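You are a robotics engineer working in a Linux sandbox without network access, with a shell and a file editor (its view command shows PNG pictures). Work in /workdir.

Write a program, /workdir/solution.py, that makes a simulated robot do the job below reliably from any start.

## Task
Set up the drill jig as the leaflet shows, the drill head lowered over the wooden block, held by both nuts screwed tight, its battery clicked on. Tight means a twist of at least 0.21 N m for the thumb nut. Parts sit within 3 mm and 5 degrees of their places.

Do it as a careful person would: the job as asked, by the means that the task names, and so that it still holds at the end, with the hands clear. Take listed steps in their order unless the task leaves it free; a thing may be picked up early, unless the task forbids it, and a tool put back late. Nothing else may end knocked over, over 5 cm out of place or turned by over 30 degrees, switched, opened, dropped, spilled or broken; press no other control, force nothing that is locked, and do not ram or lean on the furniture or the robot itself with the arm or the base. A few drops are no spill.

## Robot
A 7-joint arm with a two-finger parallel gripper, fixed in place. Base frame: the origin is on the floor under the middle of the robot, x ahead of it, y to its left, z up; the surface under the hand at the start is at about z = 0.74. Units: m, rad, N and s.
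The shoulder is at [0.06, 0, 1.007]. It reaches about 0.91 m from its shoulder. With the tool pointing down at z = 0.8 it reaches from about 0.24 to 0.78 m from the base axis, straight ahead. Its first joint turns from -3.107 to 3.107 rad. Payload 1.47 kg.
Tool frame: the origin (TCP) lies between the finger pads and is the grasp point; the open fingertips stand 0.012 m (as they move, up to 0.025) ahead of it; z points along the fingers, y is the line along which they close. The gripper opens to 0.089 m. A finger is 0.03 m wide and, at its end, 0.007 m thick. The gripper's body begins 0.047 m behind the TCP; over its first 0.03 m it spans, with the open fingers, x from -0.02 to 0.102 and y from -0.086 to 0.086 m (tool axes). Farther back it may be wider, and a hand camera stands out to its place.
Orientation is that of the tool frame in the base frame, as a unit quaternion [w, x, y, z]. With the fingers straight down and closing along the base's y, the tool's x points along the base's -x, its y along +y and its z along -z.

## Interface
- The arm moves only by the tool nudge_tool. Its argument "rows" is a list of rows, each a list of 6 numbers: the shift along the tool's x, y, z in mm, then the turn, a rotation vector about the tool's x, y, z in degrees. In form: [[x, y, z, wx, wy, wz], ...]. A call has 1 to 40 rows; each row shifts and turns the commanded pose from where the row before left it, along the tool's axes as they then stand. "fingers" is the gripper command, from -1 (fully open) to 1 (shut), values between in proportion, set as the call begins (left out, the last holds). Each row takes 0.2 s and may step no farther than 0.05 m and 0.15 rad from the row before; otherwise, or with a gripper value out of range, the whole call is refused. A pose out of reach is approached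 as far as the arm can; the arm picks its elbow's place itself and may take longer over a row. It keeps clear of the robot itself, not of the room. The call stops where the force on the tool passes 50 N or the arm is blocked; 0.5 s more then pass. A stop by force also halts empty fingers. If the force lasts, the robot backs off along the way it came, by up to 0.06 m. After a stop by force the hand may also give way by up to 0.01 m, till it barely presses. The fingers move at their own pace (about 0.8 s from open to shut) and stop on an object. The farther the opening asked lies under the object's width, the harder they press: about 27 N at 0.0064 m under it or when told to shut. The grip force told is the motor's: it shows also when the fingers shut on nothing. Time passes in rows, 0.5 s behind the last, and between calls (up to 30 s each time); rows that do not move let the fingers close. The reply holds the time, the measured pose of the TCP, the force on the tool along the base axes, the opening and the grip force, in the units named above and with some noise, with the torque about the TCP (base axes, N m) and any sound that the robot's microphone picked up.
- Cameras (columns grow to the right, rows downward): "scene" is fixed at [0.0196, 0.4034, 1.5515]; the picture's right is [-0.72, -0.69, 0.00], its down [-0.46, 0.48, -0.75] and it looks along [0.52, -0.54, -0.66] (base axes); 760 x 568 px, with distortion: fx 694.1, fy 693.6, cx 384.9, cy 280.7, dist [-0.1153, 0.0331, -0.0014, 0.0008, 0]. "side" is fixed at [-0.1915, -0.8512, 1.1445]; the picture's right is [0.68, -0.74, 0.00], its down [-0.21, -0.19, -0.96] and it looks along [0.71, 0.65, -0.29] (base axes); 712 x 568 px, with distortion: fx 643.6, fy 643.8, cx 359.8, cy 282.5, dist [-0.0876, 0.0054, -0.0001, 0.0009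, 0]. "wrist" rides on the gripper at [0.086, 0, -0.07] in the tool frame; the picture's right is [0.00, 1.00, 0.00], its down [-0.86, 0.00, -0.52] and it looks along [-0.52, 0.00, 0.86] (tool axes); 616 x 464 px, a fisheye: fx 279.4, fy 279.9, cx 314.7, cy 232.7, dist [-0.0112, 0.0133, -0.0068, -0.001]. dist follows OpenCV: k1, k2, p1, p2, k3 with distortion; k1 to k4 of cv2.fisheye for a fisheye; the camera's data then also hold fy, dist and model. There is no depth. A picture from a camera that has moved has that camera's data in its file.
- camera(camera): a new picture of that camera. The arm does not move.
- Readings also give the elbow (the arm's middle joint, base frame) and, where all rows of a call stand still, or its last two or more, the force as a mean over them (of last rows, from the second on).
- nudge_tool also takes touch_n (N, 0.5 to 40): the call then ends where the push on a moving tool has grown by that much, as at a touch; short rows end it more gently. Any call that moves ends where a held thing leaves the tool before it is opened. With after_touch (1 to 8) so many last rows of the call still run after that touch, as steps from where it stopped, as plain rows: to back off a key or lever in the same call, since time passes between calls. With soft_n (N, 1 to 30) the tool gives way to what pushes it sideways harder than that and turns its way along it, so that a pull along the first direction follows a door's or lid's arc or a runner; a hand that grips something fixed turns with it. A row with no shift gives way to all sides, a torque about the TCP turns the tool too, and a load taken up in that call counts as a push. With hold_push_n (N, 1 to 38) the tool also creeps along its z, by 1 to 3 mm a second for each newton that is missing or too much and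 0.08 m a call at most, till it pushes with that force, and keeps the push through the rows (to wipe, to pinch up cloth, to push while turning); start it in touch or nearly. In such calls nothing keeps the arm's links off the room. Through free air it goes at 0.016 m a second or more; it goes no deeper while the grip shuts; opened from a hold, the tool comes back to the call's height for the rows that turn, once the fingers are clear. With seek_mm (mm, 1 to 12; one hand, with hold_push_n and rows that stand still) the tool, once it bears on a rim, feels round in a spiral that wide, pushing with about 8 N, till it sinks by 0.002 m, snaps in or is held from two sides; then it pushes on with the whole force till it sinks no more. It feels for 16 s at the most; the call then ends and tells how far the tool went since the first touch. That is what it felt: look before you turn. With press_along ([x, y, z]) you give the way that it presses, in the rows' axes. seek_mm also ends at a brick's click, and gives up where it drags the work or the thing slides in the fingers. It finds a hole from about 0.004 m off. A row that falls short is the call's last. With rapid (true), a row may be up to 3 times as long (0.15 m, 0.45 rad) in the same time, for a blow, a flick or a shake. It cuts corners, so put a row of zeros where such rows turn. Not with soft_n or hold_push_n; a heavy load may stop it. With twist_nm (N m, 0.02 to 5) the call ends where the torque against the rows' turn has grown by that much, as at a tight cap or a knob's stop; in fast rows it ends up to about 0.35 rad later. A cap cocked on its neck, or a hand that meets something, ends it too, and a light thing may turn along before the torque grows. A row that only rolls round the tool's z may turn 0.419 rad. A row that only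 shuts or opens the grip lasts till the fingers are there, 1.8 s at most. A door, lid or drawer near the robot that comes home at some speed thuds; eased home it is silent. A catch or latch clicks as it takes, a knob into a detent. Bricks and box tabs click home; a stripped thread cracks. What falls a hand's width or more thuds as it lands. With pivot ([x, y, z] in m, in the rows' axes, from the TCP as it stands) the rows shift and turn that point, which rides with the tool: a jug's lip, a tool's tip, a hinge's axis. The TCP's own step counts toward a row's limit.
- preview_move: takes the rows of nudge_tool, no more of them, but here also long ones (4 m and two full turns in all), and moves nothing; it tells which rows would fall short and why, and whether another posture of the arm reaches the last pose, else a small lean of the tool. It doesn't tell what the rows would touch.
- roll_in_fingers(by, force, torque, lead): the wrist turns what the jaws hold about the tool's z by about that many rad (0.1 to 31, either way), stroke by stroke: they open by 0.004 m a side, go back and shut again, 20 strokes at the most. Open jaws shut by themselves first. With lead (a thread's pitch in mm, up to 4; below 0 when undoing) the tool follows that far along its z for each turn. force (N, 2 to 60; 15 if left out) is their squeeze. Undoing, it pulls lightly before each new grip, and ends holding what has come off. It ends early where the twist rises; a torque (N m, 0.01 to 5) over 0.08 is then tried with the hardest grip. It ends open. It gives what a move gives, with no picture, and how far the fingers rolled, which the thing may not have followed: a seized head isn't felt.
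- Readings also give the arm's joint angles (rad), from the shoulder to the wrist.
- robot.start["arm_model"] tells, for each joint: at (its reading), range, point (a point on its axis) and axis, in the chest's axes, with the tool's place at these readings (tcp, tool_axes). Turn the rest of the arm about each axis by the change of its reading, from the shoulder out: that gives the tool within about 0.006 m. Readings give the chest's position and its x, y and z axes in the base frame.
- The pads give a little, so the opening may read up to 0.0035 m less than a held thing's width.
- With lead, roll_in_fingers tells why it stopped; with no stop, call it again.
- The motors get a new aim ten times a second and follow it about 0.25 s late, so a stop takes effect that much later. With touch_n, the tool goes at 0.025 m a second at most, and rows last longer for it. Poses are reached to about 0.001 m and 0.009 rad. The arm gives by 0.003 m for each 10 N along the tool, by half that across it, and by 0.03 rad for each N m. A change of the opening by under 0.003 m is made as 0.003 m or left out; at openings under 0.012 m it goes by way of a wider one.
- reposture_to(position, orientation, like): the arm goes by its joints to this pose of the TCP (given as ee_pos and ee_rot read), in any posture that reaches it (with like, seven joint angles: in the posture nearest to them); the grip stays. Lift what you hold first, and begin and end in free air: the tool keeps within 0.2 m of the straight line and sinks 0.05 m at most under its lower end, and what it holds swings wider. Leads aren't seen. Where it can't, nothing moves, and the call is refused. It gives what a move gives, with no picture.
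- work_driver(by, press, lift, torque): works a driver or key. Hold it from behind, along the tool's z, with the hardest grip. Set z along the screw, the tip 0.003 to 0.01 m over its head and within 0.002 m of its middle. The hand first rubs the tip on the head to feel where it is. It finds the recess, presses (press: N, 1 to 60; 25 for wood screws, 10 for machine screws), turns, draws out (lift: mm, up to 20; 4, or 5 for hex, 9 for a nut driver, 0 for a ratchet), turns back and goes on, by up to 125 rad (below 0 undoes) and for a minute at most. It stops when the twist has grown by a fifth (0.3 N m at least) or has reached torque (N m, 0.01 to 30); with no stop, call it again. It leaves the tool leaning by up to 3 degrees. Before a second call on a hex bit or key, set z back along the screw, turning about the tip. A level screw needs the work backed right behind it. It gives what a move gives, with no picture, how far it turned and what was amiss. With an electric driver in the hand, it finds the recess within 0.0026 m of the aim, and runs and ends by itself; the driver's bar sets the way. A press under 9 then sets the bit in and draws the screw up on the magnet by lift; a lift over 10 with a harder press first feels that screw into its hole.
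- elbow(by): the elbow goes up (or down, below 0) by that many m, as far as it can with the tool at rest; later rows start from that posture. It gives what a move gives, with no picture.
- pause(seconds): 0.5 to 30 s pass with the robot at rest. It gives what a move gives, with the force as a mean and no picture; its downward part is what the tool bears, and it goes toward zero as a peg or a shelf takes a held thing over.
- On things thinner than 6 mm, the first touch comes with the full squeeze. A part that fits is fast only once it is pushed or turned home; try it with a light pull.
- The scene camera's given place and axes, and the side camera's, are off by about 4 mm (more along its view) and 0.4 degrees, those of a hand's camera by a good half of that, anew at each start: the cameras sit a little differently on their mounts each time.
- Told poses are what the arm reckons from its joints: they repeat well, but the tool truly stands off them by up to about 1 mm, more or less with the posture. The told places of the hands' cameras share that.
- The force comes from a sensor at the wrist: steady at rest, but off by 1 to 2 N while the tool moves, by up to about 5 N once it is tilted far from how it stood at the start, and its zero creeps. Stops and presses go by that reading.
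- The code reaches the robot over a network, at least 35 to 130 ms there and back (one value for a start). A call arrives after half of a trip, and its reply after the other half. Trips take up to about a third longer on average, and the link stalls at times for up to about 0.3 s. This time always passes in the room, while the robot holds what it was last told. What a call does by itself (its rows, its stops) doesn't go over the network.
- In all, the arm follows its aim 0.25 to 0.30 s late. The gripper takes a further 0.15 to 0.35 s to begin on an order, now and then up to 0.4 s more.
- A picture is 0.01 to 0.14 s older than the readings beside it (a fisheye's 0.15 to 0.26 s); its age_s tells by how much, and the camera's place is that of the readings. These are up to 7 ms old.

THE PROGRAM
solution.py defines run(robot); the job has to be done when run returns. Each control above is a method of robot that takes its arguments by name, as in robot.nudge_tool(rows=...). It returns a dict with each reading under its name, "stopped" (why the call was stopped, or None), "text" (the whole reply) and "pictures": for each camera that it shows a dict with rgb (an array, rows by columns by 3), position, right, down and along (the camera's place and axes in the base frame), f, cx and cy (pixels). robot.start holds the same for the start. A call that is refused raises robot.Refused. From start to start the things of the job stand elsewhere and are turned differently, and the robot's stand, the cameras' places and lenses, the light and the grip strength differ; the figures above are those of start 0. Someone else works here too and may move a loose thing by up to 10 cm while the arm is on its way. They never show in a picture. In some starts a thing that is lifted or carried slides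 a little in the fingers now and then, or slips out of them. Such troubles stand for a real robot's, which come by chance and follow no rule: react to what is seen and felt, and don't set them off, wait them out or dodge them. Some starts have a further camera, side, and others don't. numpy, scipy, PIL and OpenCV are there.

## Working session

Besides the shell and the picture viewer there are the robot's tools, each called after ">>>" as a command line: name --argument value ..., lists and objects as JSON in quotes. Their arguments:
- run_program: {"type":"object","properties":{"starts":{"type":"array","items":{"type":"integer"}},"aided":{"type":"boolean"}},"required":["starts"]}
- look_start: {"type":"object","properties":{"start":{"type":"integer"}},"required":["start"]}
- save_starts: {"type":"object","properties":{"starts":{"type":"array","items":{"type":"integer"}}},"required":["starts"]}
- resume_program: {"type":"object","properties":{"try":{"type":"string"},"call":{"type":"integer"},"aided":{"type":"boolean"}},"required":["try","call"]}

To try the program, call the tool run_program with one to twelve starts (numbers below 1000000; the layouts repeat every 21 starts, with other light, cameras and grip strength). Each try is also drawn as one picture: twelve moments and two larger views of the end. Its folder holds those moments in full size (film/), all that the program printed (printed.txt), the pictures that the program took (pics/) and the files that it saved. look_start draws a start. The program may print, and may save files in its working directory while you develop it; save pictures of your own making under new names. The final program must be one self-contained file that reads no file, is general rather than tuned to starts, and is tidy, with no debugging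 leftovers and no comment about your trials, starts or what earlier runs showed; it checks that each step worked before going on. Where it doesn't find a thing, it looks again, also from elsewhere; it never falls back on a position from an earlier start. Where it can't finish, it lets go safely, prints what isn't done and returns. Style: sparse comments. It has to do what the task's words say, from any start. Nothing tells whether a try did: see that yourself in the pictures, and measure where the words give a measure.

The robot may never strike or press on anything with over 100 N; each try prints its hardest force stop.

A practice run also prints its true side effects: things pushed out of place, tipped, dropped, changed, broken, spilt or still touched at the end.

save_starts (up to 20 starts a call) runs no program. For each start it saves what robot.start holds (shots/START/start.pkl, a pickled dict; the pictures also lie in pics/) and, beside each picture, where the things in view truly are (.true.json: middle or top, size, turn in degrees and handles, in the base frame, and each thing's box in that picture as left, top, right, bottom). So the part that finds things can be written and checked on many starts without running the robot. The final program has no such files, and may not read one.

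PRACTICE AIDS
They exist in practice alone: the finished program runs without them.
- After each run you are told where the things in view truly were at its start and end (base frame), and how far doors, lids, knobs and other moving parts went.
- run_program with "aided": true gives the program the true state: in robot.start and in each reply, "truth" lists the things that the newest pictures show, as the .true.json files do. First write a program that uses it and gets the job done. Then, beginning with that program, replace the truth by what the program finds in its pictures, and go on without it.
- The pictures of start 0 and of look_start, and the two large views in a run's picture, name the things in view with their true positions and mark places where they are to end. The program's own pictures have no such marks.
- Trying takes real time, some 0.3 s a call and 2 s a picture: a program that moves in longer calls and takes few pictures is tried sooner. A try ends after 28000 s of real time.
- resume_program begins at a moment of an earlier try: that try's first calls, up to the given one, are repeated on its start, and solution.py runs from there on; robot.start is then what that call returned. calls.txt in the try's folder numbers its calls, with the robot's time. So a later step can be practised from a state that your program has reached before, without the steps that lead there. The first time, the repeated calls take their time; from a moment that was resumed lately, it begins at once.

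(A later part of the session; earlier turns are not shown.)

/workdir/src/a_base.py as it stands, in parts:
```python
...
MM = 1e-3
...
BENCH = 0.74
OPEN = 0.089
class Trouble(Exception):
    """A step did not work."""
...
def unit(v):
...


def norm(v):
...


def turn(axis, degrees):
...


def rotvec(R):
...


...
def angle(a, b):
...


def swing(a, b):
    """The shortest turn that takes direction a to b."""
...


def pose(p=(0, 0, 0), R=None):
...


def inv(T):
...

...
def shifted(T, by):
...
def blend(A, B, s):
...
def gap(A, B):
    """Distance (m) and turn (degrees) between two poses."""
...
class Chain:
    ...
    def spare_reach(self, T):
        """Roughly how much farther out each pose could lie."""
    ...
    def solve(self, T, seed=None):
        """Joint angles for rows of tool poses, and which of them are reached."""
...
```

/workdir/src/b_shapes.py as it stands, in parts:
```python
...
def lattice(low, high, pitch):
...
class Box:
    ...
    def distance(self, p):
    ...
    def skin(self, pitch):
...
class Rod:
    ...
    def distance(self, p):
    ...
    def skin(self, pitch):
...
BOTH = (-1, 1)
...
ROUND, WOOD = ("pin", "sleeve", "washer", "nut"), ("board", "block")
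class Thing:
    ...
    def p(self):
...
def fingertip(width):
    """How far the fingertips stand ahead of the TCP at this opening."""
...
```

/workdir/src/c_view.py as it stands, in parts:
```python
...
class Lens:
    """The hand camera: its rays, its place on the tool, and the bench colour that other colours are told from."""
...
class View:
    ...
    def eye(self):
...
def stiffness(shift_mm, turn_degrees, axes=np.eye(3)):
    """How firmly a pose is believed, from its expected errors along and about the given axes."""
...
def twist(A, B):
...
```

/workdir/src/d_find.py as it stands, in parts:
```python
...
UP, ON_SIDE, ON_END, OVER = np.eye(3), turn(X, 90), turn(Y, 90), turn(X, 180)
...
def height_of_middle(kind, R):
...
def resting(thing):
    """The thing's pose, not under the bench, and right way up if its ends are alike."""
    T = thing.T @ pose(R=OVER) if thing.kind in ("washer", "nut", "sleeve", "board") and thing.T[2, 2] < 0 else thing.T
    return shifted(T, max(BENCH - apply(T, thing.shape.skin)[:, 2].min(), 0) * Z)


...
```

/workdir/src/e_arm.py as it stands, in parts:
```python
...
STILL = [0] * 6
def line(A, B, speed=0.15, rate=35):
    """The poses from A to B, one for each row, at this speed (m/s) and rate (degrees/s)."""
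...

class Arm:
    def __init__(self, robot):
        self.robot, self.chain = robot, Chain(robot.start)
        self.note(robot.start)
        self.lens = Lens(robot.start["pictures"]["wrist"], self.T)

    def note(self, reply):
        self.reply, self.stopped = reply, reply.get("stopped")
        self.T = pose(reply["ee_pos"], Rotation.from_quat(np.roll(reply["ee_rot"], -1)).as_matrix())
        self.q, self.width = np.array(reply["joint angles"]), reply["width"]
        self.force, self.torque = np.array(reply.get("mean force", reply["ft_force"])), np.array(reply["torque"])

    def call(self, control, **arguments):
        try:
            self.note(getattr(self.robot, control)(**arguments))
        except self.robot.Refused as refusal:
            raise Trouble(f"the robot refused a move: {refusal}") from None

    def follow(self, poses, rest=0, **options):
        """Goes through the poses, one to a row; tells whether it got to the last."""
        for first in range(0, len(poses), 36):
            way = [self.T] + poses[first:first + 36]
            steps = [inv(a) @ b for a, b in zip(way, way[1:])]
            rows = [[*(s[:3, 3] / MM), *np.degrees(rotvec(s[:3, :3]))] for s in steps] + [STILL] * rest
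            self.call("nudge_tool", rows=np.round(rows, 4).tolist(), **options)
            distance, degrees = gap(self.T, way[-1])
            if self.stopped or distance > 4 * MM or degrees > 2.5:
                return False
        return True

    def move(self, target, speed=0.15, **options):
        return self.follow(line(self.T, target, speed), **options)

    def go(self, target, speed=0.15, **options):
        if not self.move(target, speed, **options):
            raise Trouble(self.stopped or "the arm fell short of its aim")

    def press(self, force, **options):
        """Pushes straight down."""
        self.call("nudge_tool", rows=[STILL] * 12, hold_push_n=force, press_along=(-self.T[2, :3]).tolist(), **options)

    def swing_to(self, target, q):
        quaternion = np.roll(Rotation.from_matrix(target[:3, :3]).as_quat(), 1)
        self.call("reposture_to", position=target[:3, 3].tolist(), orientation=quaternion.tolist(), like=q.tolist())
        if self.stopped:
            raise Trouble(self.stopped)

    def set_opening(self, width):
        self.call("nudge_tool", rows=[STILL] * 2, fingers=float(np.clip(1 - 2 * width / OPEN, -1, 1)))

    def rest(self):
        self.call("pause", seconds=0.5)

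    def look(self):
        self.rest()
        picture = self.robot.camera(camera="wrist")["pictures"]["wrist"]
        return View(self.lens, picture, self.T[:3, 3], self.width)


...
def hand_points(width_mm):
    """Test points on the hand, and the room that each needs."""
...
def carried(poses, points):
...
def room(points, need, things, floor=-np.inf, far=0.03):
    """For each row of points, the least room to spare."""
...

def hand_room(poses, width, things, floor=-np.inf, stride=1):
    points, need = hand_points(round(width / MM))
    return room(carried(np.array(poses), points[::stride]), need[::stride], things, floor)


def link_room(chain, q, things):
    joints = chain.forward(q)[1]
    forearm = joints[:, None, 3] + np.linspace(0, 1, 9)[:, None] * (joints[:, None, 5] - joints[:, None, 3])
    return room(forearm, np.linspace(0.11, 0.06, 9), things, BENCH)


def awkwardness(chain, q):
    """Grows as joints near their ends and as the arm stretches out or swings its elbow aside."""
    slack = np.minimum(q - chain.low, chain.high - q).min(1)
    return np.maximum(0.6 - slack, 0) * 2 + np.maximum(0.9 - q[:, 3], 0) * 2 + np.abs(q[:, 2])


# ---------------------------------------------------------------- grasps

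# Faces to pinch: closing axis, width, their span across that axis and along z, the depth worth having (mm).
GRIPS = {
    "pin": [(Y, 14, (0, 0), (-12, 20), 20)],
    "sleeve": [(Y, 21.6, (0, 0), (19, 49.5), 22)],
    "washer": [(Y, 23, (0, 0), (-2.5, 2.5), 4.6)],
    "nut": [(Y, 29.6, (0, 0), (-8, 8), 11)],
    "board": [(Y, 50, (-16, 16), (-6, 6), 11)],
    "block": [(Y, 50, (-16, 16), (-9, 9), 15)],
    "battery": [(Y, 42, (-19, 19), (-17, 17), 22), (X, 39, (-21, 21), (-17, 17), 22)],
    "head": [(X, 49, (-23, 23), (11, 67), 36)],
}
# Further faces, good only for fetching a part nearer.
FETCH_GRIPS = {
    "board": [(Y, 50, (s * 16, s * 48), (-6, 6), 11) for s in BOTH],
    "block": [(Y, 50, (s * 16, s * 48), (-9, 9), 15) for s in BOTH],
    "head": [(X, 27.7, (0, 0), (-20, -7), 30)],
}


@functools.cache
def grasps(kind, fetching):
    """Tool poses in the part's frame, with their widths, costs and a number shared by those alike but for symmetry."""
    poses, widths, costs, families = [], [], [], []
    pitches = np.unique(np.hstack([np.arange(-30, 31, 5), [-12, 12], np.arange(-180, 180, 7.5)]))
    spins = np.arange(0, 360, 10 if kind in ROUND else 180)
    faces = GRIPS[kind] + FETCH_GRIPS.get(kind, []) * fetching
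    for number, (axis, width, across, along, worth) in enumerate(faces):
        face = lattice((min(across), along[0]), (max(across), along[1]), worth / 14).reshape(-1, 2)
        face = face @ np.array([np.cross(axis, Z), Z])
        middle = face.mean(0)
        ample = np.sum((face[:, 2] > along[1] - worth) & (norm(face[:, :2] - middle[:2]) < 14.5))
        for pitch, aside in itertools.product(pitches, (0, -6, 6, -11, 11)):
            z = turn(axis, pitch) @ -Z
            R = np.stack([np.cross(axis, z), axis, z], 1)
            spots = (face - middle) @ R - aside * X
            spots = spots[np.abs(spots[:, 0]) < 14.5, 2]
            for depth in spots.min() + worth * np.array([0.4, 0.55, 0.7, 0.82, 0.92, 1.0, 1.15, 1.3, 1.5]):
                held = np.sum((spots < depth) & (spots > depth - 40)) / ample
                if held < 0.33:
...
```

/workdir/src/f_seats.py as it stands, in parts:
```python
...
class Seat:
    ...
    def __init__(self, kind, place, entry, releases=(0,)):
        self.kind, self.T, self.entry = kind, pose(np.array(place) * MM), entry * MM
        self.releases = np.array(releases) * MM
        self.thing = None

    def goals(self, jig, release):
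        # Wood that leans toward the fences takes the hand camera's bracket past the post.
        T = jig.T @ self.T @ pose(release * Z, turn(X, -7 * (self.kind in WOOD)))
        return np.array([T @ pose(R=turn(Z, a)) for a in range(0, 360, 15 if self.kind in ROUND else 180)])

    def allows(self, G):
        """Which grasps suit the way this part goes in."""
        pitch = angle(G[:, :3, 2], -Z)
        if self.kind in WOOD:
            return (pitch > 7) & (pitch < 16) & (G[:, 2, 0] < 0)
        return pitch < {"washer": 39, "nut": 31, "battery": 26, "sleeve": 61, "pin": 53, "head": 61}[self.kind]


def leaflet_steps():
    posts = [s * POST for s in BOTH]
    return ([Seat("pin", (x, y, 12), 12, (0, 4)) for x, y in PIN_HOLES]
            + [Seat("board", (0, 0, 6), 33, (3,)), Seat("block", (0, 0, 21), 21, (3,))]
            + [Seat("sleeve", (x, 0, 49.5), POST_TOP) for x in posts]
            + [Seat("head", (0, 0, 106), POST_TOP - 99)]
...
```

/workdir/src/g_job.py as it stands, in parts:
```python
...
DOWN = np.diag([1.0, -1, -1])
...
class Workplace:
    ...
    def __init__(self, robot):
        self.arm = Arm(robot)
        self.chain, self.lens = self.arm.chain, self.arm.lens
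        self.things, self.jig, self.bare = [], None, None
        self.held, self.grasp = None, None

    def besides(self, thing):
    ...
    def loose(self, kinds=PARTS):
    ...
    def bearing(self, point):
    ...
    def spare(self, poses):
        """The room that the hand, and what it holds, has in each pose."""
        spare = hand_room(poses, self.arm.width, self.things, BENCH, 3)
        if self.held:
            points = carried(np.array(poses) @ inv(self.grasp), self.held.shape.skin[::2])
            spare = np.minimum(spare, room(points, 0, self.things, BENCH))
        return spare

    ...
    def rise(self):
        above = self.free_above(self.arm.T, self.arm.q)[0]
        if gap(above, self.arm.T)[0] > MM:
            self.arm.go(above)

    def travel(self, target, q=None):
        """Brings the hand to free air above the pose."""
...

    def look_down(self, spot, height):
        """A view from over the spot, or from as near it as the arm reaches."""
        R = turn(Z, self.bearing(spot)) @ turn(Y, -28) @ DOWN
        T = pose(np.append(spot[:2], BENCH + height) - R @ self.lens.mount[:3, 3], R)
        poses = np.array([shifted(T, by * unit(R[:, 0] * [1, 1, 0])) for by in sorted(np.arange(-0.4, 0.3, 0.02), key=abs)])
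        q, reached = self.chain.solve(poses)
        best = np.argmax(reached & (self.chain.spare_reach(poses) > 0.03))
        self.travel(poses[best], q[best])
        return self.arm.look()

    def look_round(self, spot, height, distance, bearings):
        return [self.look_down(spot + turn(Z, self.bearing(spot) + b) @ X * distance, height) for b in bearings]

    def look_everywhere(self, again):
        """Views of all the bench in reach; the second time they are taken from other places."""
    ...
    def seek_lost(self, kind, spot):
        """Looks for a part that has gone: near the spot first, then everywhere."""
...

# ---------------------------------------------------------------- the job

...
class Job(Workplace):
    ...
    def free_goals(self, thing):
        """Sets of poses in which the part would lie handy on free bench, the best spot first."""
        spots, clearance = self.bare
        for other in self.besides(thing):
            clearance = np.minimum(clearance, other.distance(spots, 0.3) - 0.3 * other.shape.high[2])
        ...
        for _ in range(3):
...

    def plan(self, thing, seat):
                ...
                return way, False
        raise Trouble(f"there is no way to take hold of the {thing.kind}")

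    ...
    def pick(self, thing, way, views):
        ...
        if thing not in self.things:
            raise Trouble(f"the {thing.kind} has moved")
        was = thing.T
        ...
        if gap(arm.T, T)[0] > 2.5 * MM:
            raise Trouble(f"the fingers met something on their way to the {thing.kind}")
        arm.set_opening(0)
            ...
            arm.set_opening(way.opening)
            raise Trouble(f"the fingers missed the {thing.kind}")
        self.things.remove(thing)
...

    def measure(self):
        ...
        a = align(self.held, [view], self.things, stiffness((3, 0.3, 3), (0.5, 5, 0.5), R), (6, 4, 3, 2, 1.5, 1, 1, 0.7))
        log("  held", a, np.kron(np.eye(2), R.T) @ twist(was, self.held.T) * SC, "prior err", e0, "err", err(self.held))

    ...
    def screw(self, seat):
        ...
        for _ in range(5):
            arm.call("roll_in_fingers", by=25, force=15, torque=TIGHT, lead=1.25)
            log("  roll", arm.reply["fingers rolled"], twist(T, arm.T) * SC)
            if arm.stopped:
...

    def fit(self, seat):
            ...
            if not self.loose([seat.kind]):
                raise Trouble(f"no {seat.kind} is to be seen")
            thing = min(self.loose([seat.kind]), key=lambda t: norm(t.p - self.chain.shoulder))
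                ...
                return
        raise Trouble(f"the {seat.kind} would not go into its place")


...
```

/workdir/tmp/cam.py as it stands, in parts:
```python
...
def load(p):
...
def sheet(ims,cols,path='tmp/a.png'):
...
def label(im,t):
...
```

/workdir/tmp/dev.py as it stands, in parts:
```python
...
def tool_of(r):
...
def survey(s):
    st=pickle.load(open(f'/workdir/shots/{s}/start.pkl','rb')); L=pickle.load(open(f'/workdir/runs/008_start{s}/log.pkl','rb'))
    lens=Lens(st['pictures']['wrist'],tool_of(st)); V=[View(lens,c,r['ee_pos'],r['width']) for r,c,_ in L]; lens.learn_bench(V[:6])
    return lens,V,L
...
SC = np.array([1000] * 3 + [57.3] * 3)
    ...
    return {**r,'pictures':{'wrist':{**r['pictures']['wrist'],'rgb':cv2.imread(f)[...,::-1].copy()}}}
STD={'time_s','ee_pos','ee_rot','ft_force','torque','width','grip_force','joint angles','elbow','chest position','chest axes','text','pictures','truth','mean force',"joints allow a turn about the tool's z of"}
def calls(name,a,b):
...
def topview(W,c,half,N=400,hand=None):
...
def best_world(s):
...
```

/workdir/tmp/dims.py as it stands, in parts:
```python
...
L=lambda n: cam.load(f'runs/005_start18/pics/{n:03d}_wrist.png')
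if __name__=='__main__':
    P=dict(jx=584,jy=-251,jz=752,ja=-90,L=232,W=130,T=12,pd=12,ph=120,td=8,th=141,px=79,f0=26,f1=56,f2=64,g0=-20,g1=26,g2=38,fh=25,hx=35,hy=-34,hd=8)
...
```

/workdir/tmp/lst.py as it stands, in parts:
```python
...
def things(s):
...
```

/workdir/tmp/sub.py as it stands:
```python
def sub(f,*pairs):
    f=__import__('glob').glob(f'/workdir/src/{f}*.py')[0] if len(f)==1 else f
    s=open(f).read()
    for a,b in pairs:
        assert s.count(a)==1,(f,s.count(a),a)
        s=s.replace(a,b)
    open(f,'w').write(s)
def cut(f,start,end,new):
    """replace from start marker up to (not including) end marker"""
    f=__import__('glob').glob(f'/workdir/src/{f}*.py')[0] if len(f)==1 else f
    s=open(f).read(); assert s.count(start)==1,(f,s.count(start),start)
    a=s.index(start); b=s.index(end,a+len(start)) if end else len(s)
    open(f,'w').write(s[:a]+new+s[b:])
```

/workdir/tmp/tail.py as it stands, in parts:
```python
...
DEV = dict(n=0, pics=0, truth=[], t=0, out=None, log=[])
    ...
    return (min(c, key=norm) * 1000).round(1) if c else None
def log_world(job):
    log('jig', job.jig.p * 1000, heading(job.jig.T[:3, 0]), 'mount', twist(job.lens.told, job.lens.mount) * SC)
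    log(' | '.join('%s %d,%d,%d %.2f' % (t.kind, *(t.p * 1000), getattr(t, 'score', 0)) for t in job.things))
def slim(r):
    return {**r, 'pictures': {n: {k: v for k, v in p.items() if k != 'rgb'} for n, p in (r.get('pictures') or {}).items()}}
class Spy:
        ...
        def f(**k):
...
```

View /workdir/tmp/a.png

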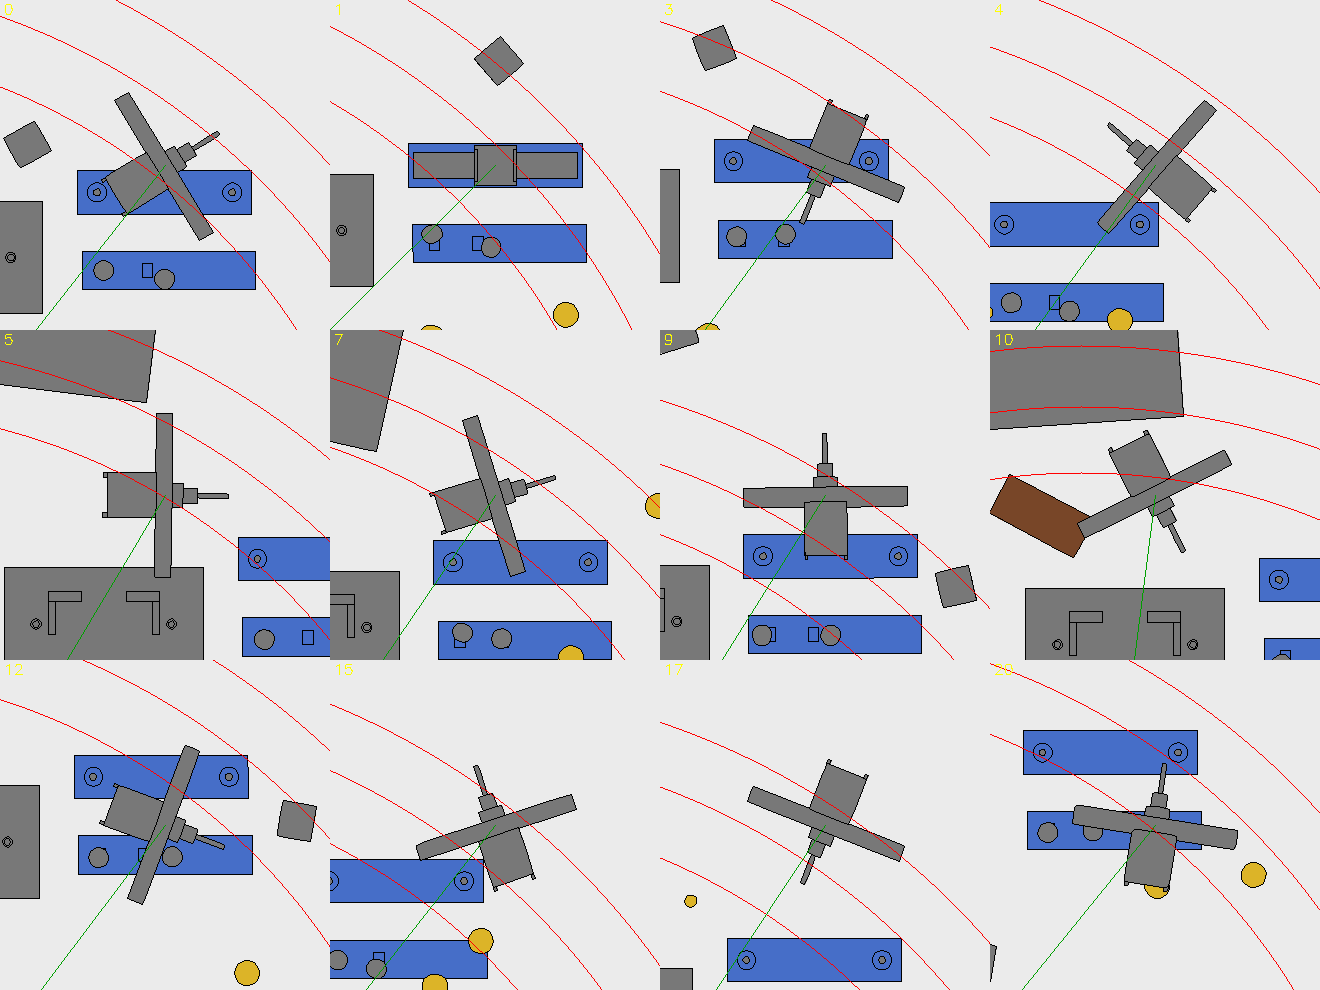

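```bash
cd /workdir && export OMP_NUM_THREADS=1 OPENBLAS_NUM_THREADS=1 && python3 - <<'E'
import sys; sys.path.insert(0,'tmp')
from sub import *
cut('e','class Arm:','    def rest(self)','''class Arm:
    """The robot's controls. T is the measured pose; aim is the commanded one, from which rows count."""

    def __init__(self, robot):
        self.robot, self.chain = robot, Chain(robot.start)
        self.note(robot.start)
        self.aim, self.opening = self.T, OPEN
        self.lens = Lens(robot.start["pictures"]["wrist"], self.T)

    def note(self, reply):
        self.reply, self.stopped = reply, reply.get("stopped") or ""
        self.T = pose(reply["ee_pos"], Rotation.from_quat(np.roll(reply["ee_rot"], -1)).as_matrix())
        self.q, self.width = np.array(reply["joint angles"]), reply["width"]
        self.touched = "as much as was asked" in self.stopped

    def call(self, control, **arguments):
        try:
            self.note(getattr(self.robot, control)(**arguments))
        except self.robot.Refused as refusal:
            raise Trouble(f"the robot refused a move: {refusal}") from None
        if self.stopped or control == "roll_in_fingers":
            self.aim = self.T

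    def follow(self, poses, **options):
        """Goes through the poses, one to a row; tells whether it got to the last without a touch."""
        for first in range(0, len(poses), 40):
            way = [self.aim] + poses[first:first + 40]
            steps = [inv(a) @ b for a, b in zip(way, way[1:])]
            rows = [[*(s[:3, 3] / MM), *np.degrees(rotvec(s[:3, :3]))] for s in steps]
            self.call("nudge_tool", rows=np.round(rows, 4).tolist(), **options)
            if self.touched:
                passed = [blend(a, b, s) for a, b in zip(way, way[1:]) for s in np.linspace(0, 1, 9)]
                self.aim = min(passed, key=lambda T: norm(T[:3, 3] - self.T[:3, 3]))
                return False
            if self.stopped:
                raise Trouble(self.stopped.split(";")[0])
            if "out of reach" in self.reply["text"] and gap(self.T, way[-1])[0] > 3 * MM:
                self.swing_to(self.T, self.q)
                raise Trouble("the arm fell short of its aim")
            self.aim = way[-1]
        return True

    def move(self, target, speed=0.15, **options):
        return self.follow(line(self.aim, target, speed), **options)

    def feel(self, by, force, speed=0.008):
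        """Moves up or down by so much; tells whether this force stopped it."""
        return not self.move(shifted(self.aim, by * Z), speed, touch_n=force)

    def seek(self):
        self.call("nudge_tool", rows=[STILL] * 4, hold_push_n=8, seek_mm=4, press_along=(-self.T[2, :3]).tolist())
        self.aim = self.T

    def swing_to(self, target, q):
        quaternion = np.roll(Rotation.from_matrix(target[:3, :3]).as_quat(), 1)
        self.call("reposture_to", position=target[:3, 3].tolist(), orientation=quaternion.tolist(), like=q.tolist())
        if self.stopped:
            raise Trouble(self.stopped.split(";")[0])
        self.aim = target

    def set_opening(self, width):
        if width != self.opening:
            self.call("nudge_tool", rows=[STILL] * 2, fingers=float(np.clip(1 - 2 * width / OPEN, -1, 1)))
            self.opening = width

''')
cut('e','def hand_room','def link_room','''def hand_room(poses, width, things, floor=-np.inf, stride=1):
    points, need = hand_points(round(width / MM))
    return room(carried(np.array(poses), points[::stride]), need[::stride], things, floor)


def part_room(poses, shape, things, floor=-np.inf):
    return room(carried(np.array(poses), shape.skin[::2]), 0, things, floor)


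''')
cut('e','# ---------------------------------------------------------------- grasps',None,'''# ---------------------------------------------------------------- grasps

# Faces to pinch: closing axis, width, their span across that axis and along z, the depth worth having (mm).
FIT_GRIPS = {
    "pin": [(Y, 14, (0, 0), (-12, 20), 20)],
    "sleeve": [(Y, 21.6, (0, 0), (19, 49.5), 22)],
    "washer": [(Y, 23, (0, 0), (-2.5, 2.5), 4.6)],
    "nut": [(Y, 29.6, (0, 0), (-2.4, 8), 10.4)],
    "board": [(Y, 50, (-16, 16), (-6, 6), 11)],
    "block": [(Y, 50, (-16, 16), (-9, 9), 15)],
    "battery": [(Y, 42, (-19, 19), (-17, 17), 22), (X, 40, (-20, 20), (-17, 17), 22)],
    "head": [(X, 50, (-23, 23), (11, 67), 36)],
}
# Further faces, good only for setting a part down elsewhere, and for sliding the heavy head along the bench.
GRIPS = {
    "fit": {},
    "fetch": {"board": [(Y, 50, (s * 18, s * 50), (-6, 6), 11) for s in BOTH],
              "block": [(Y, 50, (s * 18, s * 50), (-9, 9), 15) for s in BOTH],
              "sleeve": [(Y, 21.6, (0, 0), (-15, 15), 22)]},
    "slide": {"head": [(X, 28, (0, 0), (-20, -7), 20), (X, 18, (0, 0), (-36, -20), 20)]
              + [(Z, 18, (x - 14, x + 14), (-15, 15), 22) for x in (-78, -50, 50, 78)]},
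}
STEEPEST = 68


def pinches(face, closing):
    """Tool poses that pinch the faces along this closing line, each with the pose once they lie flat, and its cost."""
    axis, width, across, along, worth = face
    sideways, upward = (X, Y) if axis[2] else (np.cross(axis, Z), Z)
    flat = lattice((min(across), along[0]), (max(across), along[1]), worth / 14).reshape(-1, 2)
    ample = np.sum((flat[:, 1] > along[1] - worth - 0.01) & (np.abs(flat[:, 0] - np.mean(across)) < 14.5))
    points = flat @ np.array([sideways, upward]) + 2 * axis[2] * Z
    middle = points.mean(0)
    points = np.array([points - middle + s * width / 2 * axis for s in BOTH])
    askew = angle(axis, closing)
    pitches = np.arange(-180, 180, 7.5)
    for pitch in pitches if askew else np.union1d(pitches, [-25, -20, -12, -10, -5, 5, 10, 12, 20, 25]):
        z = turn(axis, pitch) @ -upward
        square = np.stack([np.cross(axis, z), axis, z], 1)
        R = swing(axis, closing) @ square
        x, _, ahead = np.moveaxis(points @ R, -1, 0)
        for aside in (0, -6, 6, -11, 11):
            on_pad = np.abs(x - aside) < 14.5
            first = np.where(on_pad, ahead, 99).min(1).max()
            for share in (0.4, 0.55, 0.7, 0.82, 0.92, 1.0, 1.15, 1.3, 1.5):
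                depth = first + worth * share
                held = np.sum(on_pad & (ahead < depth) & (ahead > depth - 40), 1).min() / ample
                if held > 0.3:
                    tcp = np.array([aside * MM, 0, depth * MM - fingertip(width * MM)])
                    cost = 3 * abs(1 - held) + abs(aside) / 10 + abs(share - 1.1) / 3 + askew / 10
                    yield pose(middle * MM + R @ tcp, R), pose(middle * MM + square @ tcp, square), cost


class Grasps:
    """All the ways to take a kind of part, in the part's frame; a family differs only by the part's symmetry."""

    def __init__(self, kind, purpose):
        rows = []
        for number, face in enumerate(FIT_GRIPS[kind] + GRIPS[purpose].get(kind, [])):
            axis, width = face[:2]
            across = [a for a in ([X] if kind in ROUND else np.eye(3)) if not a @ axis and purpose != "fit"]
            for closing in [axis] + [turn(a, s * by) @ axis for a in across for s in BOTH for by in (7, 14, 24)]:
                rows += [(G, H, width * MM, cost + (number >= len(FIT_GRIPS[kind]))) for G, H, cost in pinches(face, closing)]
        spins = np.array([pose(R=turn(Z, s)) for s in range(0, 360, 10 if kind in ROUND else 180)])
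        G, H, widths, costs = map(np.array, zip(*rows))
        self.approach, self.hold = ((spins @ poses[:, None]).reshape(-1, 4, 4) for poses in (G, H))
        self.widths, self.costs, self.families = (np.repeat(a, len(spins)) for a in (widths, costs, np.arange(len(G))))


grasps = functools.lru_cache(4)(Grasps)


class Transfer:
    """A way to take a thing to a goal: the grasp, the openings before and after, and the arm's postures."""

    def __init__(self, options, i, opening, q):
        self.approach, self.hold = options.approach[i], options.hold[i]
        self.width, self.family = options.widths[i], options.families[i]
        self.opening, self.q = opening, q
        self.purpose = self.goal = self.goal_q = self.release = None


def rising(T, height):
    return [shifted(T, h * Z) for h in np.linspace(0, height, int(height / 0.012) + 2)]


def batches(indices, size):
    return np.array_split(indices, len(indices) // size + 1) if len(indices) else []


class Planner:
    def __init__(self, chain, thing, others):
        self.chain, self.thing, self.others = chain, thing, others

    def picks(self, purpose, allowed=None):
        """Grasps that can be taken where the thing lies, best first."""
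        options = grasps(self.thing.kind, purpose)
        T, widths = self.thing.T @ options.approach, options.widths
        lean = angle(T[:, :3, 2], -Z)
        lowest = T[:, 2, 3] + T[:, 2, 2] * fingertip(widths) - np.abs(T[:, 2, 0]) * 0.0155 - np.abs(T[:, 2, 1]) * widths / 2
        tipped = np.abs(T[:, 2, 1] - options.hold[:, :3, 1] @ self.thing.T[2, :3])
        spare = np.minimum(self.chain.spare_reach(T), self.chain.spare_reach(shifted(T, 0.04 * Z)))
        usable = (lean < STEEPEST) & (lowest > BENCH + 0.4 * MM) & (spare > 5 * MM) & (tipped < 0.27)
        if allowed:
            usable &= allowed(options.hold)
        facing = angle(T[:, :2, 0], T[:, :2, 3] - self.chain.shoulder[:2])
        costs = options.costs + lean / 25 + 3 * tipped + (facing / 180) ** 3 * 0.3 + np.maximum(0.025 - spare, 0) * 60
        for many in batches(np.flatnonzero(usable)[np.argsort(costs[usable])][:20000], 400):
            for width in np.unique(widths[many]):
                some = many[widths[many] == width]
                for few in batches(some[hand_room(T[some], width, self.others, BENCH, 17) > 0], 60):
                    for _, i, opening, q in sorted(self.free_picks(few, T, width), key=lambda f: f[0] + costs[f[1]]):
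                        yield Transfer(options, i, opening, q)

    def free_picks(self, batch, T, width):
        batch = batch[hand_room(T[batch], width, self.others, BENCH) > 0]
        for slack in np.minimum(np.array([16, 28, 40, 10, 6]) * MM, OPEN - width):
            if not len(batch):
                break
            spare = hand_room(T[batch], width + slack, self.others)
            fits = (spare > 0) & (hand_room(T[batch], width + slack, [], BENCH) > 0)
            fits &= hand_room(T[batch], width + slack, [self.thing]) > 1.5 * MM
            if fits.any():
                q, reached = self.chain.solve(T[batch[fits]])
                reached &= link_room(self.chain, q, self.others) > 0
                extra = awkwardness(self.chain, q) + np.maximum(1 - spare[fits] / 0.006, 0) + max(0.016 - slack, 0) * 60
                yield from ((e, i, width + slack, a) for e, i, a, ok in zip(extra, batch[fits], q, reached) if ok)
            batch = batch[~fits]

    def is_free(self, poses):
        """Whether the thing gets through these poses without pushing into its neighbours."""
        now = part_room([self.thing.T], self.thing.shape, self.others)[0]
        return part_room(poses, self.thing.shape, self.others).min() > min(now - MM, 2 * MM)

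    def can_approach(self, way):
        above = rising(self.thing.T @ way.approach, 0.1)
        return hand_room(above, way.opening, self.others + [self.thing]).min() > 0

    def place(self, way, goals, lift):
        """Completes the transfer with the best of the goals that its hold can serve."""
        T = goals @ way.hold
        usable = (angle(T[:, :3, 2], -Z) < STEEPEST) & (self.chain.spare_reach(T) > 0.01)
        if usable.any():
            usable[usable] = hand_room(T[usable], way.width, self.others, BENCH) > 0
        if not usable.any():
            return False
        goals, T = goals[usable], T[usable]
        q, reached = self.chain.solve(T)
        high, reached_high = self.chain.solve(shifted(T, lift * Z), q)
        reached &= reached_high & (link_room(self.chain, q, self.others) > 0)
        tight = np.maximum(1 - hand_room(shifted(T, 4 * MM * Z), way.width + 8 * MM, self.others) / 0.006, 0)
        costs = awkwardness(self.chain, q) + awkwardness(self.chain, high) + tight + np.abs(q[:, 6]) / 30
        for i in np.flatnonzero(reached)[np.argsort(costs[reached])][:8]:
            around = self.others + [Thing(self.thing.kind, goals[i])]
            for slack in (16 * MM, 8 * MM):
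                if hand_room(rising(T[i], lift), way.width + slack, around).min() > 0:
                    way.goal, way.goal_q, way.release = goals[i], q[i], way.width + slack
                    return True
        return False

    def carry(self, purpose, goal_sets, lift, allowed=None):
        """A transfer through the air to a goal from the first set that will do."""
        hopeless = set()
        ups = np.unique(np.round(np.vstack(goal_sets)[:, 2, :3], 3), axis=0)

        def suits(holds):
            return (angle(holds[:, None, :3, 2], -ups) < STEEPEST).any(1) & (allowed(holds) if allowed else True)

        for way in self.picks(purpose, suits):
            if way.family in hopeless or not self.can_approach(way):
                continue
            if not self.is_free(rising(self.thing.T @ way.approach @ inv(way.hold), 0.1)[purpose == "fit":]):
                continue
            if any(self.place(way, goals, lift) for goals in goal_sets):
                way.purpose = purpose
                return way
            hopeless.add(way.family)
            if len(hopeless) > 120:
                break
        return None

    def slide(self):
        """A way to pull the thing along the bench to where it lies nearer and more freely."""
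        thing, best = self.thing, (np.inf, None)
        body = max(thing.shape.pieces, key=lambda piece: piece.half.prod()).centre

        def hardship(poses):
            spots = carried(poses, body[None])[:, 0]
            free = np.min([other.distance(spots + 0.03 * Z, 0.07) for other in self.others], 0)
            return np.maximum(norm(spots[:, :2] - self.chain.shoulder[:2]), 0.68) - free

        for way in itertools.islice(filter(self.can_approach, self.picks("slide")), 0, 120, 3):
            T = thing.T @ way.approach
            if not self.is_free([T @ inv(way.hold)]):
                continue
            moves = list(itertools.product(range(0, 360, 20), (0.04, 0.08, 0.12, 0.16, 0.2), range(-60, 61, 20)))
            ends = np.array([pose(T[:3, 3] + turn(Z, b) @ X * far, turn(Z, yaw) @ T[:3, :3]) for b, far, yaw in moves])
            costs = hardship(ends @ inv(way.hold)) + np.abs(moves) @ [0, 0.05, 1e-4]
            good = (costs < min(best[0], hardship(thing.T[None])[0]) - 0.015) & (self.chain.spare_reach(ends) > 0.01)
            for i in np.flatnonzero(good)[np.argsort(costs[good])]:
                path = np.array(line(T, ends[i], 0.05, 25))
                if self.is_free(path @ inv(way.hold)) and hand_room(path, way.width + 0.012, self.others, stride=3).min() > 0:
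                    q, reached = self.chain.solve(path, way.q)
                    if reached.all() and link_room(self.chain, q, self.others).min() > 0 and self.place(
                            way, ends[i][None] @ inv(way.hold), 0.05):
                        way.purpose, best = "slide", (costs[i], way)
                        break
        return best[1]
''')
sub('e',("+ np.abs(q[:, 2])","+ np.abs(q[:, 2]) + np.maximum(0.3 - np.abs(q[:, 5]), 0)"))
sub('d',('("washer", "nut", "sleeve", "board")','("washer", "sleeve", "board")'))
sub('g',('''            points = carried(np.array(poses) @ inv(self.grasp), self.held.shape.skin[::2])
            spare = np.minimum(spare, room(points, 0, self.things, BENCH))
''','''            spare = np.minimum(spare, part_room(poses @ inv(self.way.hold), self.held.shape, self.things, BENCH))
'''),("self.held, self.grasp = None, None","self.held, self.way = None, None"),("            self.arm.go(above)","            self.arm.move(above)"))
cut('g','    def look_down','    def look_round','''    def look_down(self, spot, height):
        """A view from over the spot, or from as near it as the arm gets with ease."""
        outward, poses, costs = turn(Z, self.bearing(spot)), [], []
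        for lean, by in itertools.product((28, 10, -8), np.arange(-0.4, 0.31, 0.025)):
            R = outward @ turn(Y, -lean) @ DOWN
            poses.append(pose(np.append(spot[:2], BENCH + height) + by * outward[:, 0] - R @ self.lens.mount[:3, 3], R))
            costs.append(10 * abs(by) + (28 - lean) / 40)
        q, reached = self.chain.solve(np.array(poses))
        best = np.argmin(np.where(reached, costs + 3 * awkwardness(self.chain, q), np.inf))
        self.travel(poses[best], q[best])
        return self.arm.look()

''')
cut('g','# ---------------------------------------------------------------- the job',None,'')
open('src/g_job.py','w').write(open('src/g_job.py').read()) if False else None
s=open('src/g_job.py').read().rstrip()+'\n'; open('src/g_job.py','w').write(s)
E
mv src/g_job.py src/g_place.py
cat > src/h_job.py <<'E'


# ---------------------------------------------------------------- the job

TIGHT, THREAD_PITCH = 0.33, 1.25


class Job(Workplace):
    def __init__(self, robot):
        super().__init__(robot)
        self.seats = leaflet_steps()

    def planner(self, thing):
        return Planner(self.chain, thing, self.besides(thing))

    def free_goals(self, thing):
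        """Sets of poses in which the part would lie handy on free bench, the best spot first."""
        spots, clearance = self.bare
        for other in self.besides(thing):
            clearance = np.minimum(clearance, other.distance(spots, 0.3) - 0.3 * other.shape.high[2])
        reach = norm(spots[:, :2] - self.chain.shoulder[:2])
        worth = np.minimum(clearance, thing.shape.radius + 0.06) - np.abs(reach - 0.42) / 3 - norm(spots - thing.p) / 12
        rests = [ON_SIDE, ON_SIDE.T] if thing.kind == "head" else [UP]
        for _ in range(3):
            spot = spots[np.argmax(worth)]
            worth = np.where(norm(spots - spot) < 0.08, -1, worth)
            yield np.array([pose(spot + height_of_middle(thing.kind, R) * Z, turn(Z, yaw) @ R)
                            for R in rests for yaw in range(0, 360, 15)])

    def plan(self, thing, seat):
        """A transfer to the seat, or else to a handier place."""
        planner = self.planner(thing)
        way = (planner.carry("fit", seat.goals(self.jig), seat.entry + 0.02, seat.allows)
               or planner.carry("fetch", list(self.free_goals(thing)), 0.06) or planner.slide())
        if not way:
            raise Trouble(f"there is no way to take hold of the {thing.kind}")
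        return way

    def holding(self):
        return self.held and self.arm.width > self.way.width - 5 * MM

    def pick(self, thing, way):
        arm = self.arm
        self.travel(shifted(thing.T @ way.approach, 0.03 * Z), way.q)
        view = arm.look()
        self.recheck([view], thing.p)
        was = thing.T
        met = align(thing, [view], self.besides(thing), stiffness((2, 2, 0.2), (0.2, 0.2, 3)))
        log("pick", thing.kind, way.purpose, "lean %.0f pitch %.0f askew %.0f" % (angle((was @ way.approach)[:3, 2], -Z), angle(way.hold[:3, 2], -Z), gap(way.hold, way.approach)[1]), met, twist(was, thing.T) * SC, "err", err(thing))
        if thing not in self.things or gap(was, thing.T)[0] > 3 * MM:
            raise Trouble(f"the {thing.kind} has moved")
        T = thing.T @ way.approach
        arm.set_opening(way.opening)
        high, low = shifted(T, (arm.aim[2, 3] - T[2, 3] - 5 * MM) * Z), shifted(T, 4 * MM * Z)
        arm.follow([high] + line(high, low, 0.025) + line(low, T, 0.008), touch_n=5)
        if gap(arm.T, T)[0] > 2.5 * MM:
            raise Trouble(f"the fingers met something on their way to the {thing.kind}")
        arm.set_opening(0)
        log("  width", arm.width / MM, arm.reply["ft_force"], twist(T, arm.T) * SC)
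        if not -4 * MM < arm.width - way.width < 4 * MM + gap(way.hold, way.approach)[1] * 0.6 * MM:
            arm.set_opening(way.opening)
            raise Trouble(f"the fingers missed the {thing.kind}")
        self.things.remove(thing)
        self.held, self.way = thing, way
        way.hold = way.hold @ pose((inv(T) @ arm.T)[:3, 3] * [1, 0, 1])

    def check_hold(self):
        """Looks whether the part has slid in the fingers, and corrects the hold; tells whether it has."""
        arm, thing, way = self.arm, self.held, self.way
        view = arm.look()
        if not self.holding():
            raise Trouble(f"the {thing.kind} slipped out of the fingers")
        thing.T = arm.T @ inv(way.hold)
        seen = fit_in_hand(thing, view, self.things)
        log("  held", np.kron(np.eye(2), arm.T[:3, :3].T) @ twist(thing.T, seen.T) * SC, "prior err", err(thing), "err", err(seen))
        if not has_slid(thing, seen, view):
            return False
        log("  SLID")
        thing.T, way.hold = seen.T, inv(seen.T) @ arm.T
        return True

    def descend(self, target, slow_at):
        """Lowers the hand toward the pose until it gets there or touches; gives the height that is left."""
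        arm = self.arm
        height, poses = arm.aim[2, 3] - target[2, 3], []
        while height > 0:
            height -= (1.6 if np.abs(height - np.array(slow_at)).min() < 6 * MM else 5) * MM
            poses.append(shifted(target, max(height, 0) * Z))
        arm.follow(poses, touch_n=3.5)
        log("  down", arm.touched, twist(target, arm.T) * SC, arm.reply["ft_force"])
        return arm.T[2, 3] - target[2, 3]

    def insert(self, seat):
        """Lowers the held part into its seat, feeling its way where it catches; tells whether it got there."""
        arm, way = self.arm, self.way
        target = middle = way.goal @ way.hold
        entry = seat.entry_over(self.jig, way.goal)
        taps, caught, seeks = [], np.inf, 2
        while True:
            height = self.descend(target, (0, entry, entry - 0.026))
            if height < seat.slack:
                return True
            if caught - height > 3 * MM:
                caught, middle, taps = height, target, list(seat.taps)
            if taps:
                target = shifted(middle, self.jig.T[:3, :2] @ taps.pop(0) * MM)
                arm.follow([shifted(arm.aim, 3 * MM * Z), shifted(target, (height + 3 * MM) * Z)])
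                continue
            if not seeks:
                return False
            seeks -= 1
            arm.seek()
            log("  SEEK", arm.stopped[:60], twist(target, arm.T) * SC)
            target = shifted(target, (arm.T[:3, 3] - target[:3, 3]) * [1, 1, 0])

    def hover(self, goal_sets, height):
        """Carries the part to this height over its goal, choosing the goal anew if the part has slid."""
        way = self.way
        for _ in range(4):
            goal = way.goal
            self.travel(shifted(goal @ way.hold, height(goal) * Z), way.goal_q)
            if self.check_hold():
                planner = self.planner(self.held)
                if not any(planner.place(way, goals, height(goal)) for goals in [goal[None], *goal_sets]):
                    raise Trouble(f"the {self.held.kind} has slid too far in the fingers")
            if np.allclose(goal, way.goal):
                break
        self.arm.move(shifted(way.goal @ way.hold, height(way.goal) * Z), 0.08)

    def let_go(self):
        self.held.T = self.arm.T @ inv(self.way.hold)
        self.things.append(self.held)
        self.held = None
        self.arm.set_opening(self.way.release)
        self.rise()

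    def set_down(self):
        self.hover(list(self.free_goals(self.held)), lambda goal: 0.025)
        self.descend(shifted(self.way.goal @ self.way.hold, -5 * MM * Z), (3 * MM,))
        self.let_go()

    def put_in(self, seat):
        for _ in range(3):
            self.hover(seat.goals(self.jig), lambda goal: seat.entry_over(self.jig, goal) + 0.015)
            if self.insert(seat) and (seat.kind != "battery" or self.click()):
                self.let_go()
                return
        raise Trouble(f"the {seat.kind} would not go in")

    def click(self):
        """Pushes the battery home; tells whether it then withstands a light pull."""
        arm = self.arm
        for force in (26, 34):
            arm.feel(-0.03, force)
            log("  press", arm.touched, twist(self.way.goal @ self.way.hold, arm.T) * SC, arm.reply["ft_force"])
            home = arm.T[2, 3]
            arm.feel(6 * MM, 3, 0.004)
            log("  pull", arm.touched, (arm.T[2, 3] - home) / MM, arm.reply["ft_force"])
            if arm.T[2, 3] < home + 1.5 * MM:
                arm.feel(-0.03, force)
                return True
        return False

    def screw(self, seat):
        """Runs the nut down its thread and tightens it."""
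        arm = self.arm
        over = (self.jig.T @ seat.T)[:3, 3] + (fingertip(0.03) + 5 * MM) * Z
        T = pose(over, self.jig.T[:3, :3] @ DOWN)
        arm.set_opening(0.04)
        self.travel(T)
        arm.move(T, 0.025, touch_n=6)
        for _ in range(5):
            arm.call("roll_in_fingers", by=25, force=15, torque=TIGHT, lead=THREAD_PITCH)
            log("  roll", arm.reply["fingers rolled"], twist(T, arm.T) * SC)
            if arm.stopped:
                break
        self.rise()

    def recover(self):
        """After a mishap: sets down what is still held, or seeks what has dropped."""
        arm, dropped = self.arm, self.held
        arm.rest()
        if self.holding():
            self.rise()
            if not any(self.planner(self.held).place(self.way, goals, 0.04) for goals in self.free_goals(self.held)):
                raise Trouble(f"there is no place to set the {self.held.kind} down")
            self.set_down()
        elif dropped:
            self.held = None
            self.rise()
            arm.set_opening(OPEN)
            self.seek_lost(dropped.kind, arm.T[:3, 3])

    def fit(self, seat):
        arm, spot = self.arm, None
        for _ in range(8):
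            try:
                self.recover() if self.held else self.rise()
                arm.set_opening(OPEN)
                if not self.loose([seat.kind]):
                    self.seek_lost(seat.kind, spot)
                if not self.loose([seat.kind]):
                    raise Trouble(f"no {seat.kind} is to be seen")
                thing = min(self.loose([seat.kind]), key=lambda t: norm(t.p - self.chain.shoulder))
                spot = thing.p
                if not self.inspect(thing):
                    continue
                way = self.plan(thing, seat)
                self.pick(thing, way)
                if way.purpose == "slide":
                    arm.move(way.goal @ way.hold, 0.025, touch_n=15)
                    self.let_go()
                    continue
                arm.move(shifted(arm.aim, 0.02 * Z), 0.04)
                if way.purpose == "fetch":
                    self.set_down()
                    continue
                self.put_in(seat)
            except Trouble as trouble:
                log("TROUBLE", trouble)
                snapshot(self)
                continue
            thing.T, thing.fitted, seat.thing = self.jig.T @ seat.T, True, thing
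            if seat.kind == "nut":
                self.screw(seat)
            view = arm.look()
            was = thing.T
            met = align(thing, [view], self.besides(thing), stiffness((0.5, 0.5, 5), 3))
            log("  seated", met, colour_match(thing, [view], self.besides(thing)), twist(was, thing.T) * SC, "-true", err(Thing(thing.kind, was)))
            thing.T = was
            return
        raise Trouble(f"the {seat.kind} would not go into its place")


def run(robot):
    job = Job(robot)
    job.survey()
    for seat in job.seats:
        job.fit(seat)
E
cat >> src/d_find.py <<'E'


def fit_in_hand(thing, view, others):
    """The held thing as the picture shows it: it may have slid down between the pads, or turned between them."""
    R = view.tool[:3, :3]
    down = unit(R[2, 1] * R[:, 1] - Z)
    pads = view.tool @ pose(0.012 * Z)
    results = []
    for by, degrees in itertools.product((0, 4, 8, 13, -5), (0, -12, 12)):
        seen = Thing(thing.kind, shifted(pads @ pose(R=turn(Y, degrees)) @ inv(pads) @ thing.T, by * MM * down))
        edges = align(seen, [view], others, stiffness((2, 0.3, 2), (0.5, 5, 0.5), R), (5, 3, 2, 1.5, 1, 1, 0.7))
        results.append((edges + colour_match(seen, [view], others) - 0.05 * bool(by or degrees), seen))
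    return max(results, key=lambda r: r[0])[1]


def has_slid(thing, seen, view):
    """Whether the two poses differ by more than one picture can be wrong."""
    by, ray = seen.p - thing.p, unit(thing.p - view.eye)
    across = by @ unit(np.cross(ray, view.tool[:3, 1]))
    return abs(across) > 0.9 * MM or abs(by @ ray) > 2.8 * MM or gap(thing.T, seen.T)[1] > 3.5
E
python3 - <<'E'
import sys; sys.path.insert(0,'/workdir/tmp')
from sub import *
cut('f','        self.thing = None','    def allows','''        self.thing = None
        # How far short of its goal the part may stop, and the sideways steps (mm) to try where it catches.
        self.slack = {"battery": 3.8, "nut": 4.5}.get(kind, 2.5) * MM
        self.taps = [(0, 0)]
        if kind in WOOD:
            self.taps = [(1.2, 0), (-1.2, 0), (0, 1.2), (0, -1.2), (2.4, 0), (-2.4, 0)]
        if kind == "battery":
            self.taps = [(1.5, 0), (-1.5, 0)]

    def goals(self, jig):
        """Sets of poses in which the part may be let go, the lowest first."""
        # Wood that leans toward the fences takes the hand camera's bracket past the post.
        lean = turn(X, -7 * (self.kind in WOOD))
        spins = np.array([pose(R=turn(Z, a)) for a in range(0, 360, 15 if self.kind in ROUND else 180)])
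        return [jig.T @ self.T @ pose(release * Z, lean) @ spins for release in self.releases]

    def entry_over(self, jig, goal):
        return (jig.T @ self.T)[2, 3] + self.entry - goal[2, 3]

''')
s=open('/workdir/tmp/tail.py').read()
s=s.replace("def slim(r):","""def snapshot(job):
    DEV.setdefault('snaps', []).append((DEV['n'], DEV['pics'], [(t.kind, t.T, t.fitted) for t in job.things], job.arm.q))
    if not DEV.get('replay'): pickle.dump(DEV['snaps'], open('snaps.pkl', 'wb'))
def slim(r):""").replace("def log_world(job):\n","def log_world(job):\n    snapshot(job)\n")
open('/workdir/tmp/tail.py','w').write(s)
E
cat > tmp/ksim.py <<'E'
"""kinematic dry run of the planning layer"""
from dev import *
OUT=[]
def log(*a):
    if a[0]=='pick': OUT.append(a[1][:3]+{'fit':'','fetch':'F','slide':'S'}[a[2]]+':'+'/'.join(re.findall(r'\d+',a[3])).replace('0/0/0','-'))
    if a[0]=='TROUBLE':
        OUT.append('<%s>'%a[1])
        if os.environ.get('RAISE'): raise a[1]
err=snapshot=lambda t:None
align=lambda *a,**k:1
colour_match=lambda *a:1
fit_in_hand=lambda t,*a:t
has_slid=lambda *a:False
class KArm:
    def __init__(s,st):
        s.chain=Chain(st); s.T=s.aim=tool_of(st); s.q=np.array(st['joint angles']); s.width=OPEN; s.lens=Lens(st['pictures']['wrist'],s.T); s.reply={'ft_force':0,'fingers rolled':0}; s.touched=False; s.stopped='rose to the torque'
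    def follow(s,P,**k):
        for T in P[2::3]+P[-1:]:
            q,ok=s.chain.solve(T[None],s.q)
            if not ok[0]: raise Trouble('short')
            if abs(q[0]-s.q).max()>.5: OUT.append('JUMP')
            s.q=q[0]; s.T=s.aim=T
        return True
    move=Arm.move
    def swing_to(s,T,q): s.T=s.aim=T; s.q=q
    def set_opening(s,w): s.width=w or s.job.last.width
    def look(s): return None
    def rest(s): pass
    def call(s,*a,**k): pass
Arm=KArm
class KJob(Job):
    def recheck(s,*a): pass
    def click(s): return True
    def is_seated(s,*a,**k): return True
    def inspect(s,thing): s.look_round(thing.p, thing.p[2] - BENCH + 0.19, 0.07, (100, -100)); return [1]
    def pick(s,thing,way):
        s.last=way
        if way.purpose!='fit': IMS.append(cam.label(topview(s.things,thing.p,.25,330,(thing.T@way.approach,way.opening)),'%s %s'%(s.name,way.purpose)))
        super().pick(thing,way)
IMS=[]
def dry(s,W,only=None):
    st=pickle.load(open(f'/workdir/shots/{s}/start.pkl','rb')); j=KJob(st); j.arm.job=j; j.name=s; j.things+=W; j.jig=W[0]
    g=lattice((.2,-.8,.74),(.95,.55,.74),.01).reshape(-1,3); j.bare=g,np.min([g[:,0]-.19,g[:,1]+.81,.56-g[:,1]],0)
    OUT.clear(); j.look_everywhere(False)
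    for seat in j.seats:
        t0=time.time()
        if only and seat.kind not in only:
            t=j.loose([seat.kind])[0]; t.T=j.jig.T@seat.T; t.fitted=True; seat.thing=t; continue
        try: j.fit(seat)
        except Trouble as e:
            if os.environ.get('RAISE'): raise
            OUT[-7:]=['FAIL']; t=j.held or j.loose([seat.kind])[0]
            if j.held: j.things.append(t); j.held=None
            t.T=j.jig.T@seat.T; t.fitted=True; seat.thing=t; j.arm.swing_to(tool_of(st),np.array(st['joint angles']))
        if time.time()-t0>12: OUT.append('(%.0fs)'%(time.time()-t0))
    print(s,*[o for o in OUT if not o.endswith(':-') and o[3:]!=':10/10/0'],flush=True)
if __name__=='__main__':
    for s in map(int,sys.argv[1:]): dry(s,best_world(s),os.environ.get('ONLY'))
    if IMS: cam.sheet(IMS,4,'/workdir/tmp/k%s.png'%sys.argv[1])
E
(timeout 550 python3 tmp/ksim.py 17 15 4 11 0 3 10 5 > tmp/o1 2>&1 &  timeout 550 python3 tmp/ksim.py 1 2 7 9 18 12 20 16 > tmp/o2 2>&1; wait); cat tmp/o1 tmp/o2
```

```text
Traceback (most recent call last):
  File "/workdir/tmp/ksim.py", line 58, in <module>
    for s in map(int,sys.argv[1:]): dry(s,best_world(s),os.environ.get('ONLY'))
                                    ~~~^^^^^^^^^^^^^^^^^^^^^^^^^^^^^^^^^^^^^^^^
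  File "/workdir/tmp/ksim.py", line 42, in dry
    st=pickle.load(open(f'/workdir/shots/{s}/start.pkl','rb')); j=KJob(st); j.arm.job=j; j.name=s; j.things+=W; j.jig=W[0]
                                                                  ~~~~^^^^
  File "/workdir/src/h_job.py", line 10, in __init__
    super().__init__(robot)
    ~~~~~~~~~~~~~~~~^^^^^^^
  File "/workdir/src/g_place.py", line 14, in __init__
    self.arm = Arm(robot)
               ~~~^^^^^^^
  File "/workdir/src/e_arm.py", line 19, in __init__
    self.robot, self.chain = robot, Chain(robot.start)
                                          ^^^^^^^^^^^
AttributeError: 'dict' object has no attribute 'start'
Traceback (most recent call last):
  File "/workdir/tmp/ksim.py", line 58, in <module>
    for s in map(int,sys.argv[1:]): dry(s,best_world(s),os.environ.get('ONLY'))
                                    ~~~^^^^^^^^^^^^^^^^^^^^^^^^^^^^^^^^^^^^^^^^
  File "/workdir/tmp/ksim.py", line 42, in dry
    st=pickle.load(open(f'/workdir/shots/{s}/start.pkl','rb')); j=KJob(st); j.arm.job=j; j.name=s; j.things+=W; j.jig=W[0]
                                                                  ~~~~^^^^
  File "/workdir/src/h_job.py", line 10, in __init__
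    super().__init__(robot)
    ~~~~~~~~~~~~~~~~^^^^^^^
  File "/workdir/src/g_place.py", line 14, in __init__
    self.arm = Arm(robot)
               ~~~^^^^^^^
  File "/workdir/src/e_arm.py", line 19, in __init__
    self.robot, self.chain = robot, Chain(robot.start)
                                          ^^^^^^^^^^^
AttributeError: 'dict' object has no attribute 'start'
```

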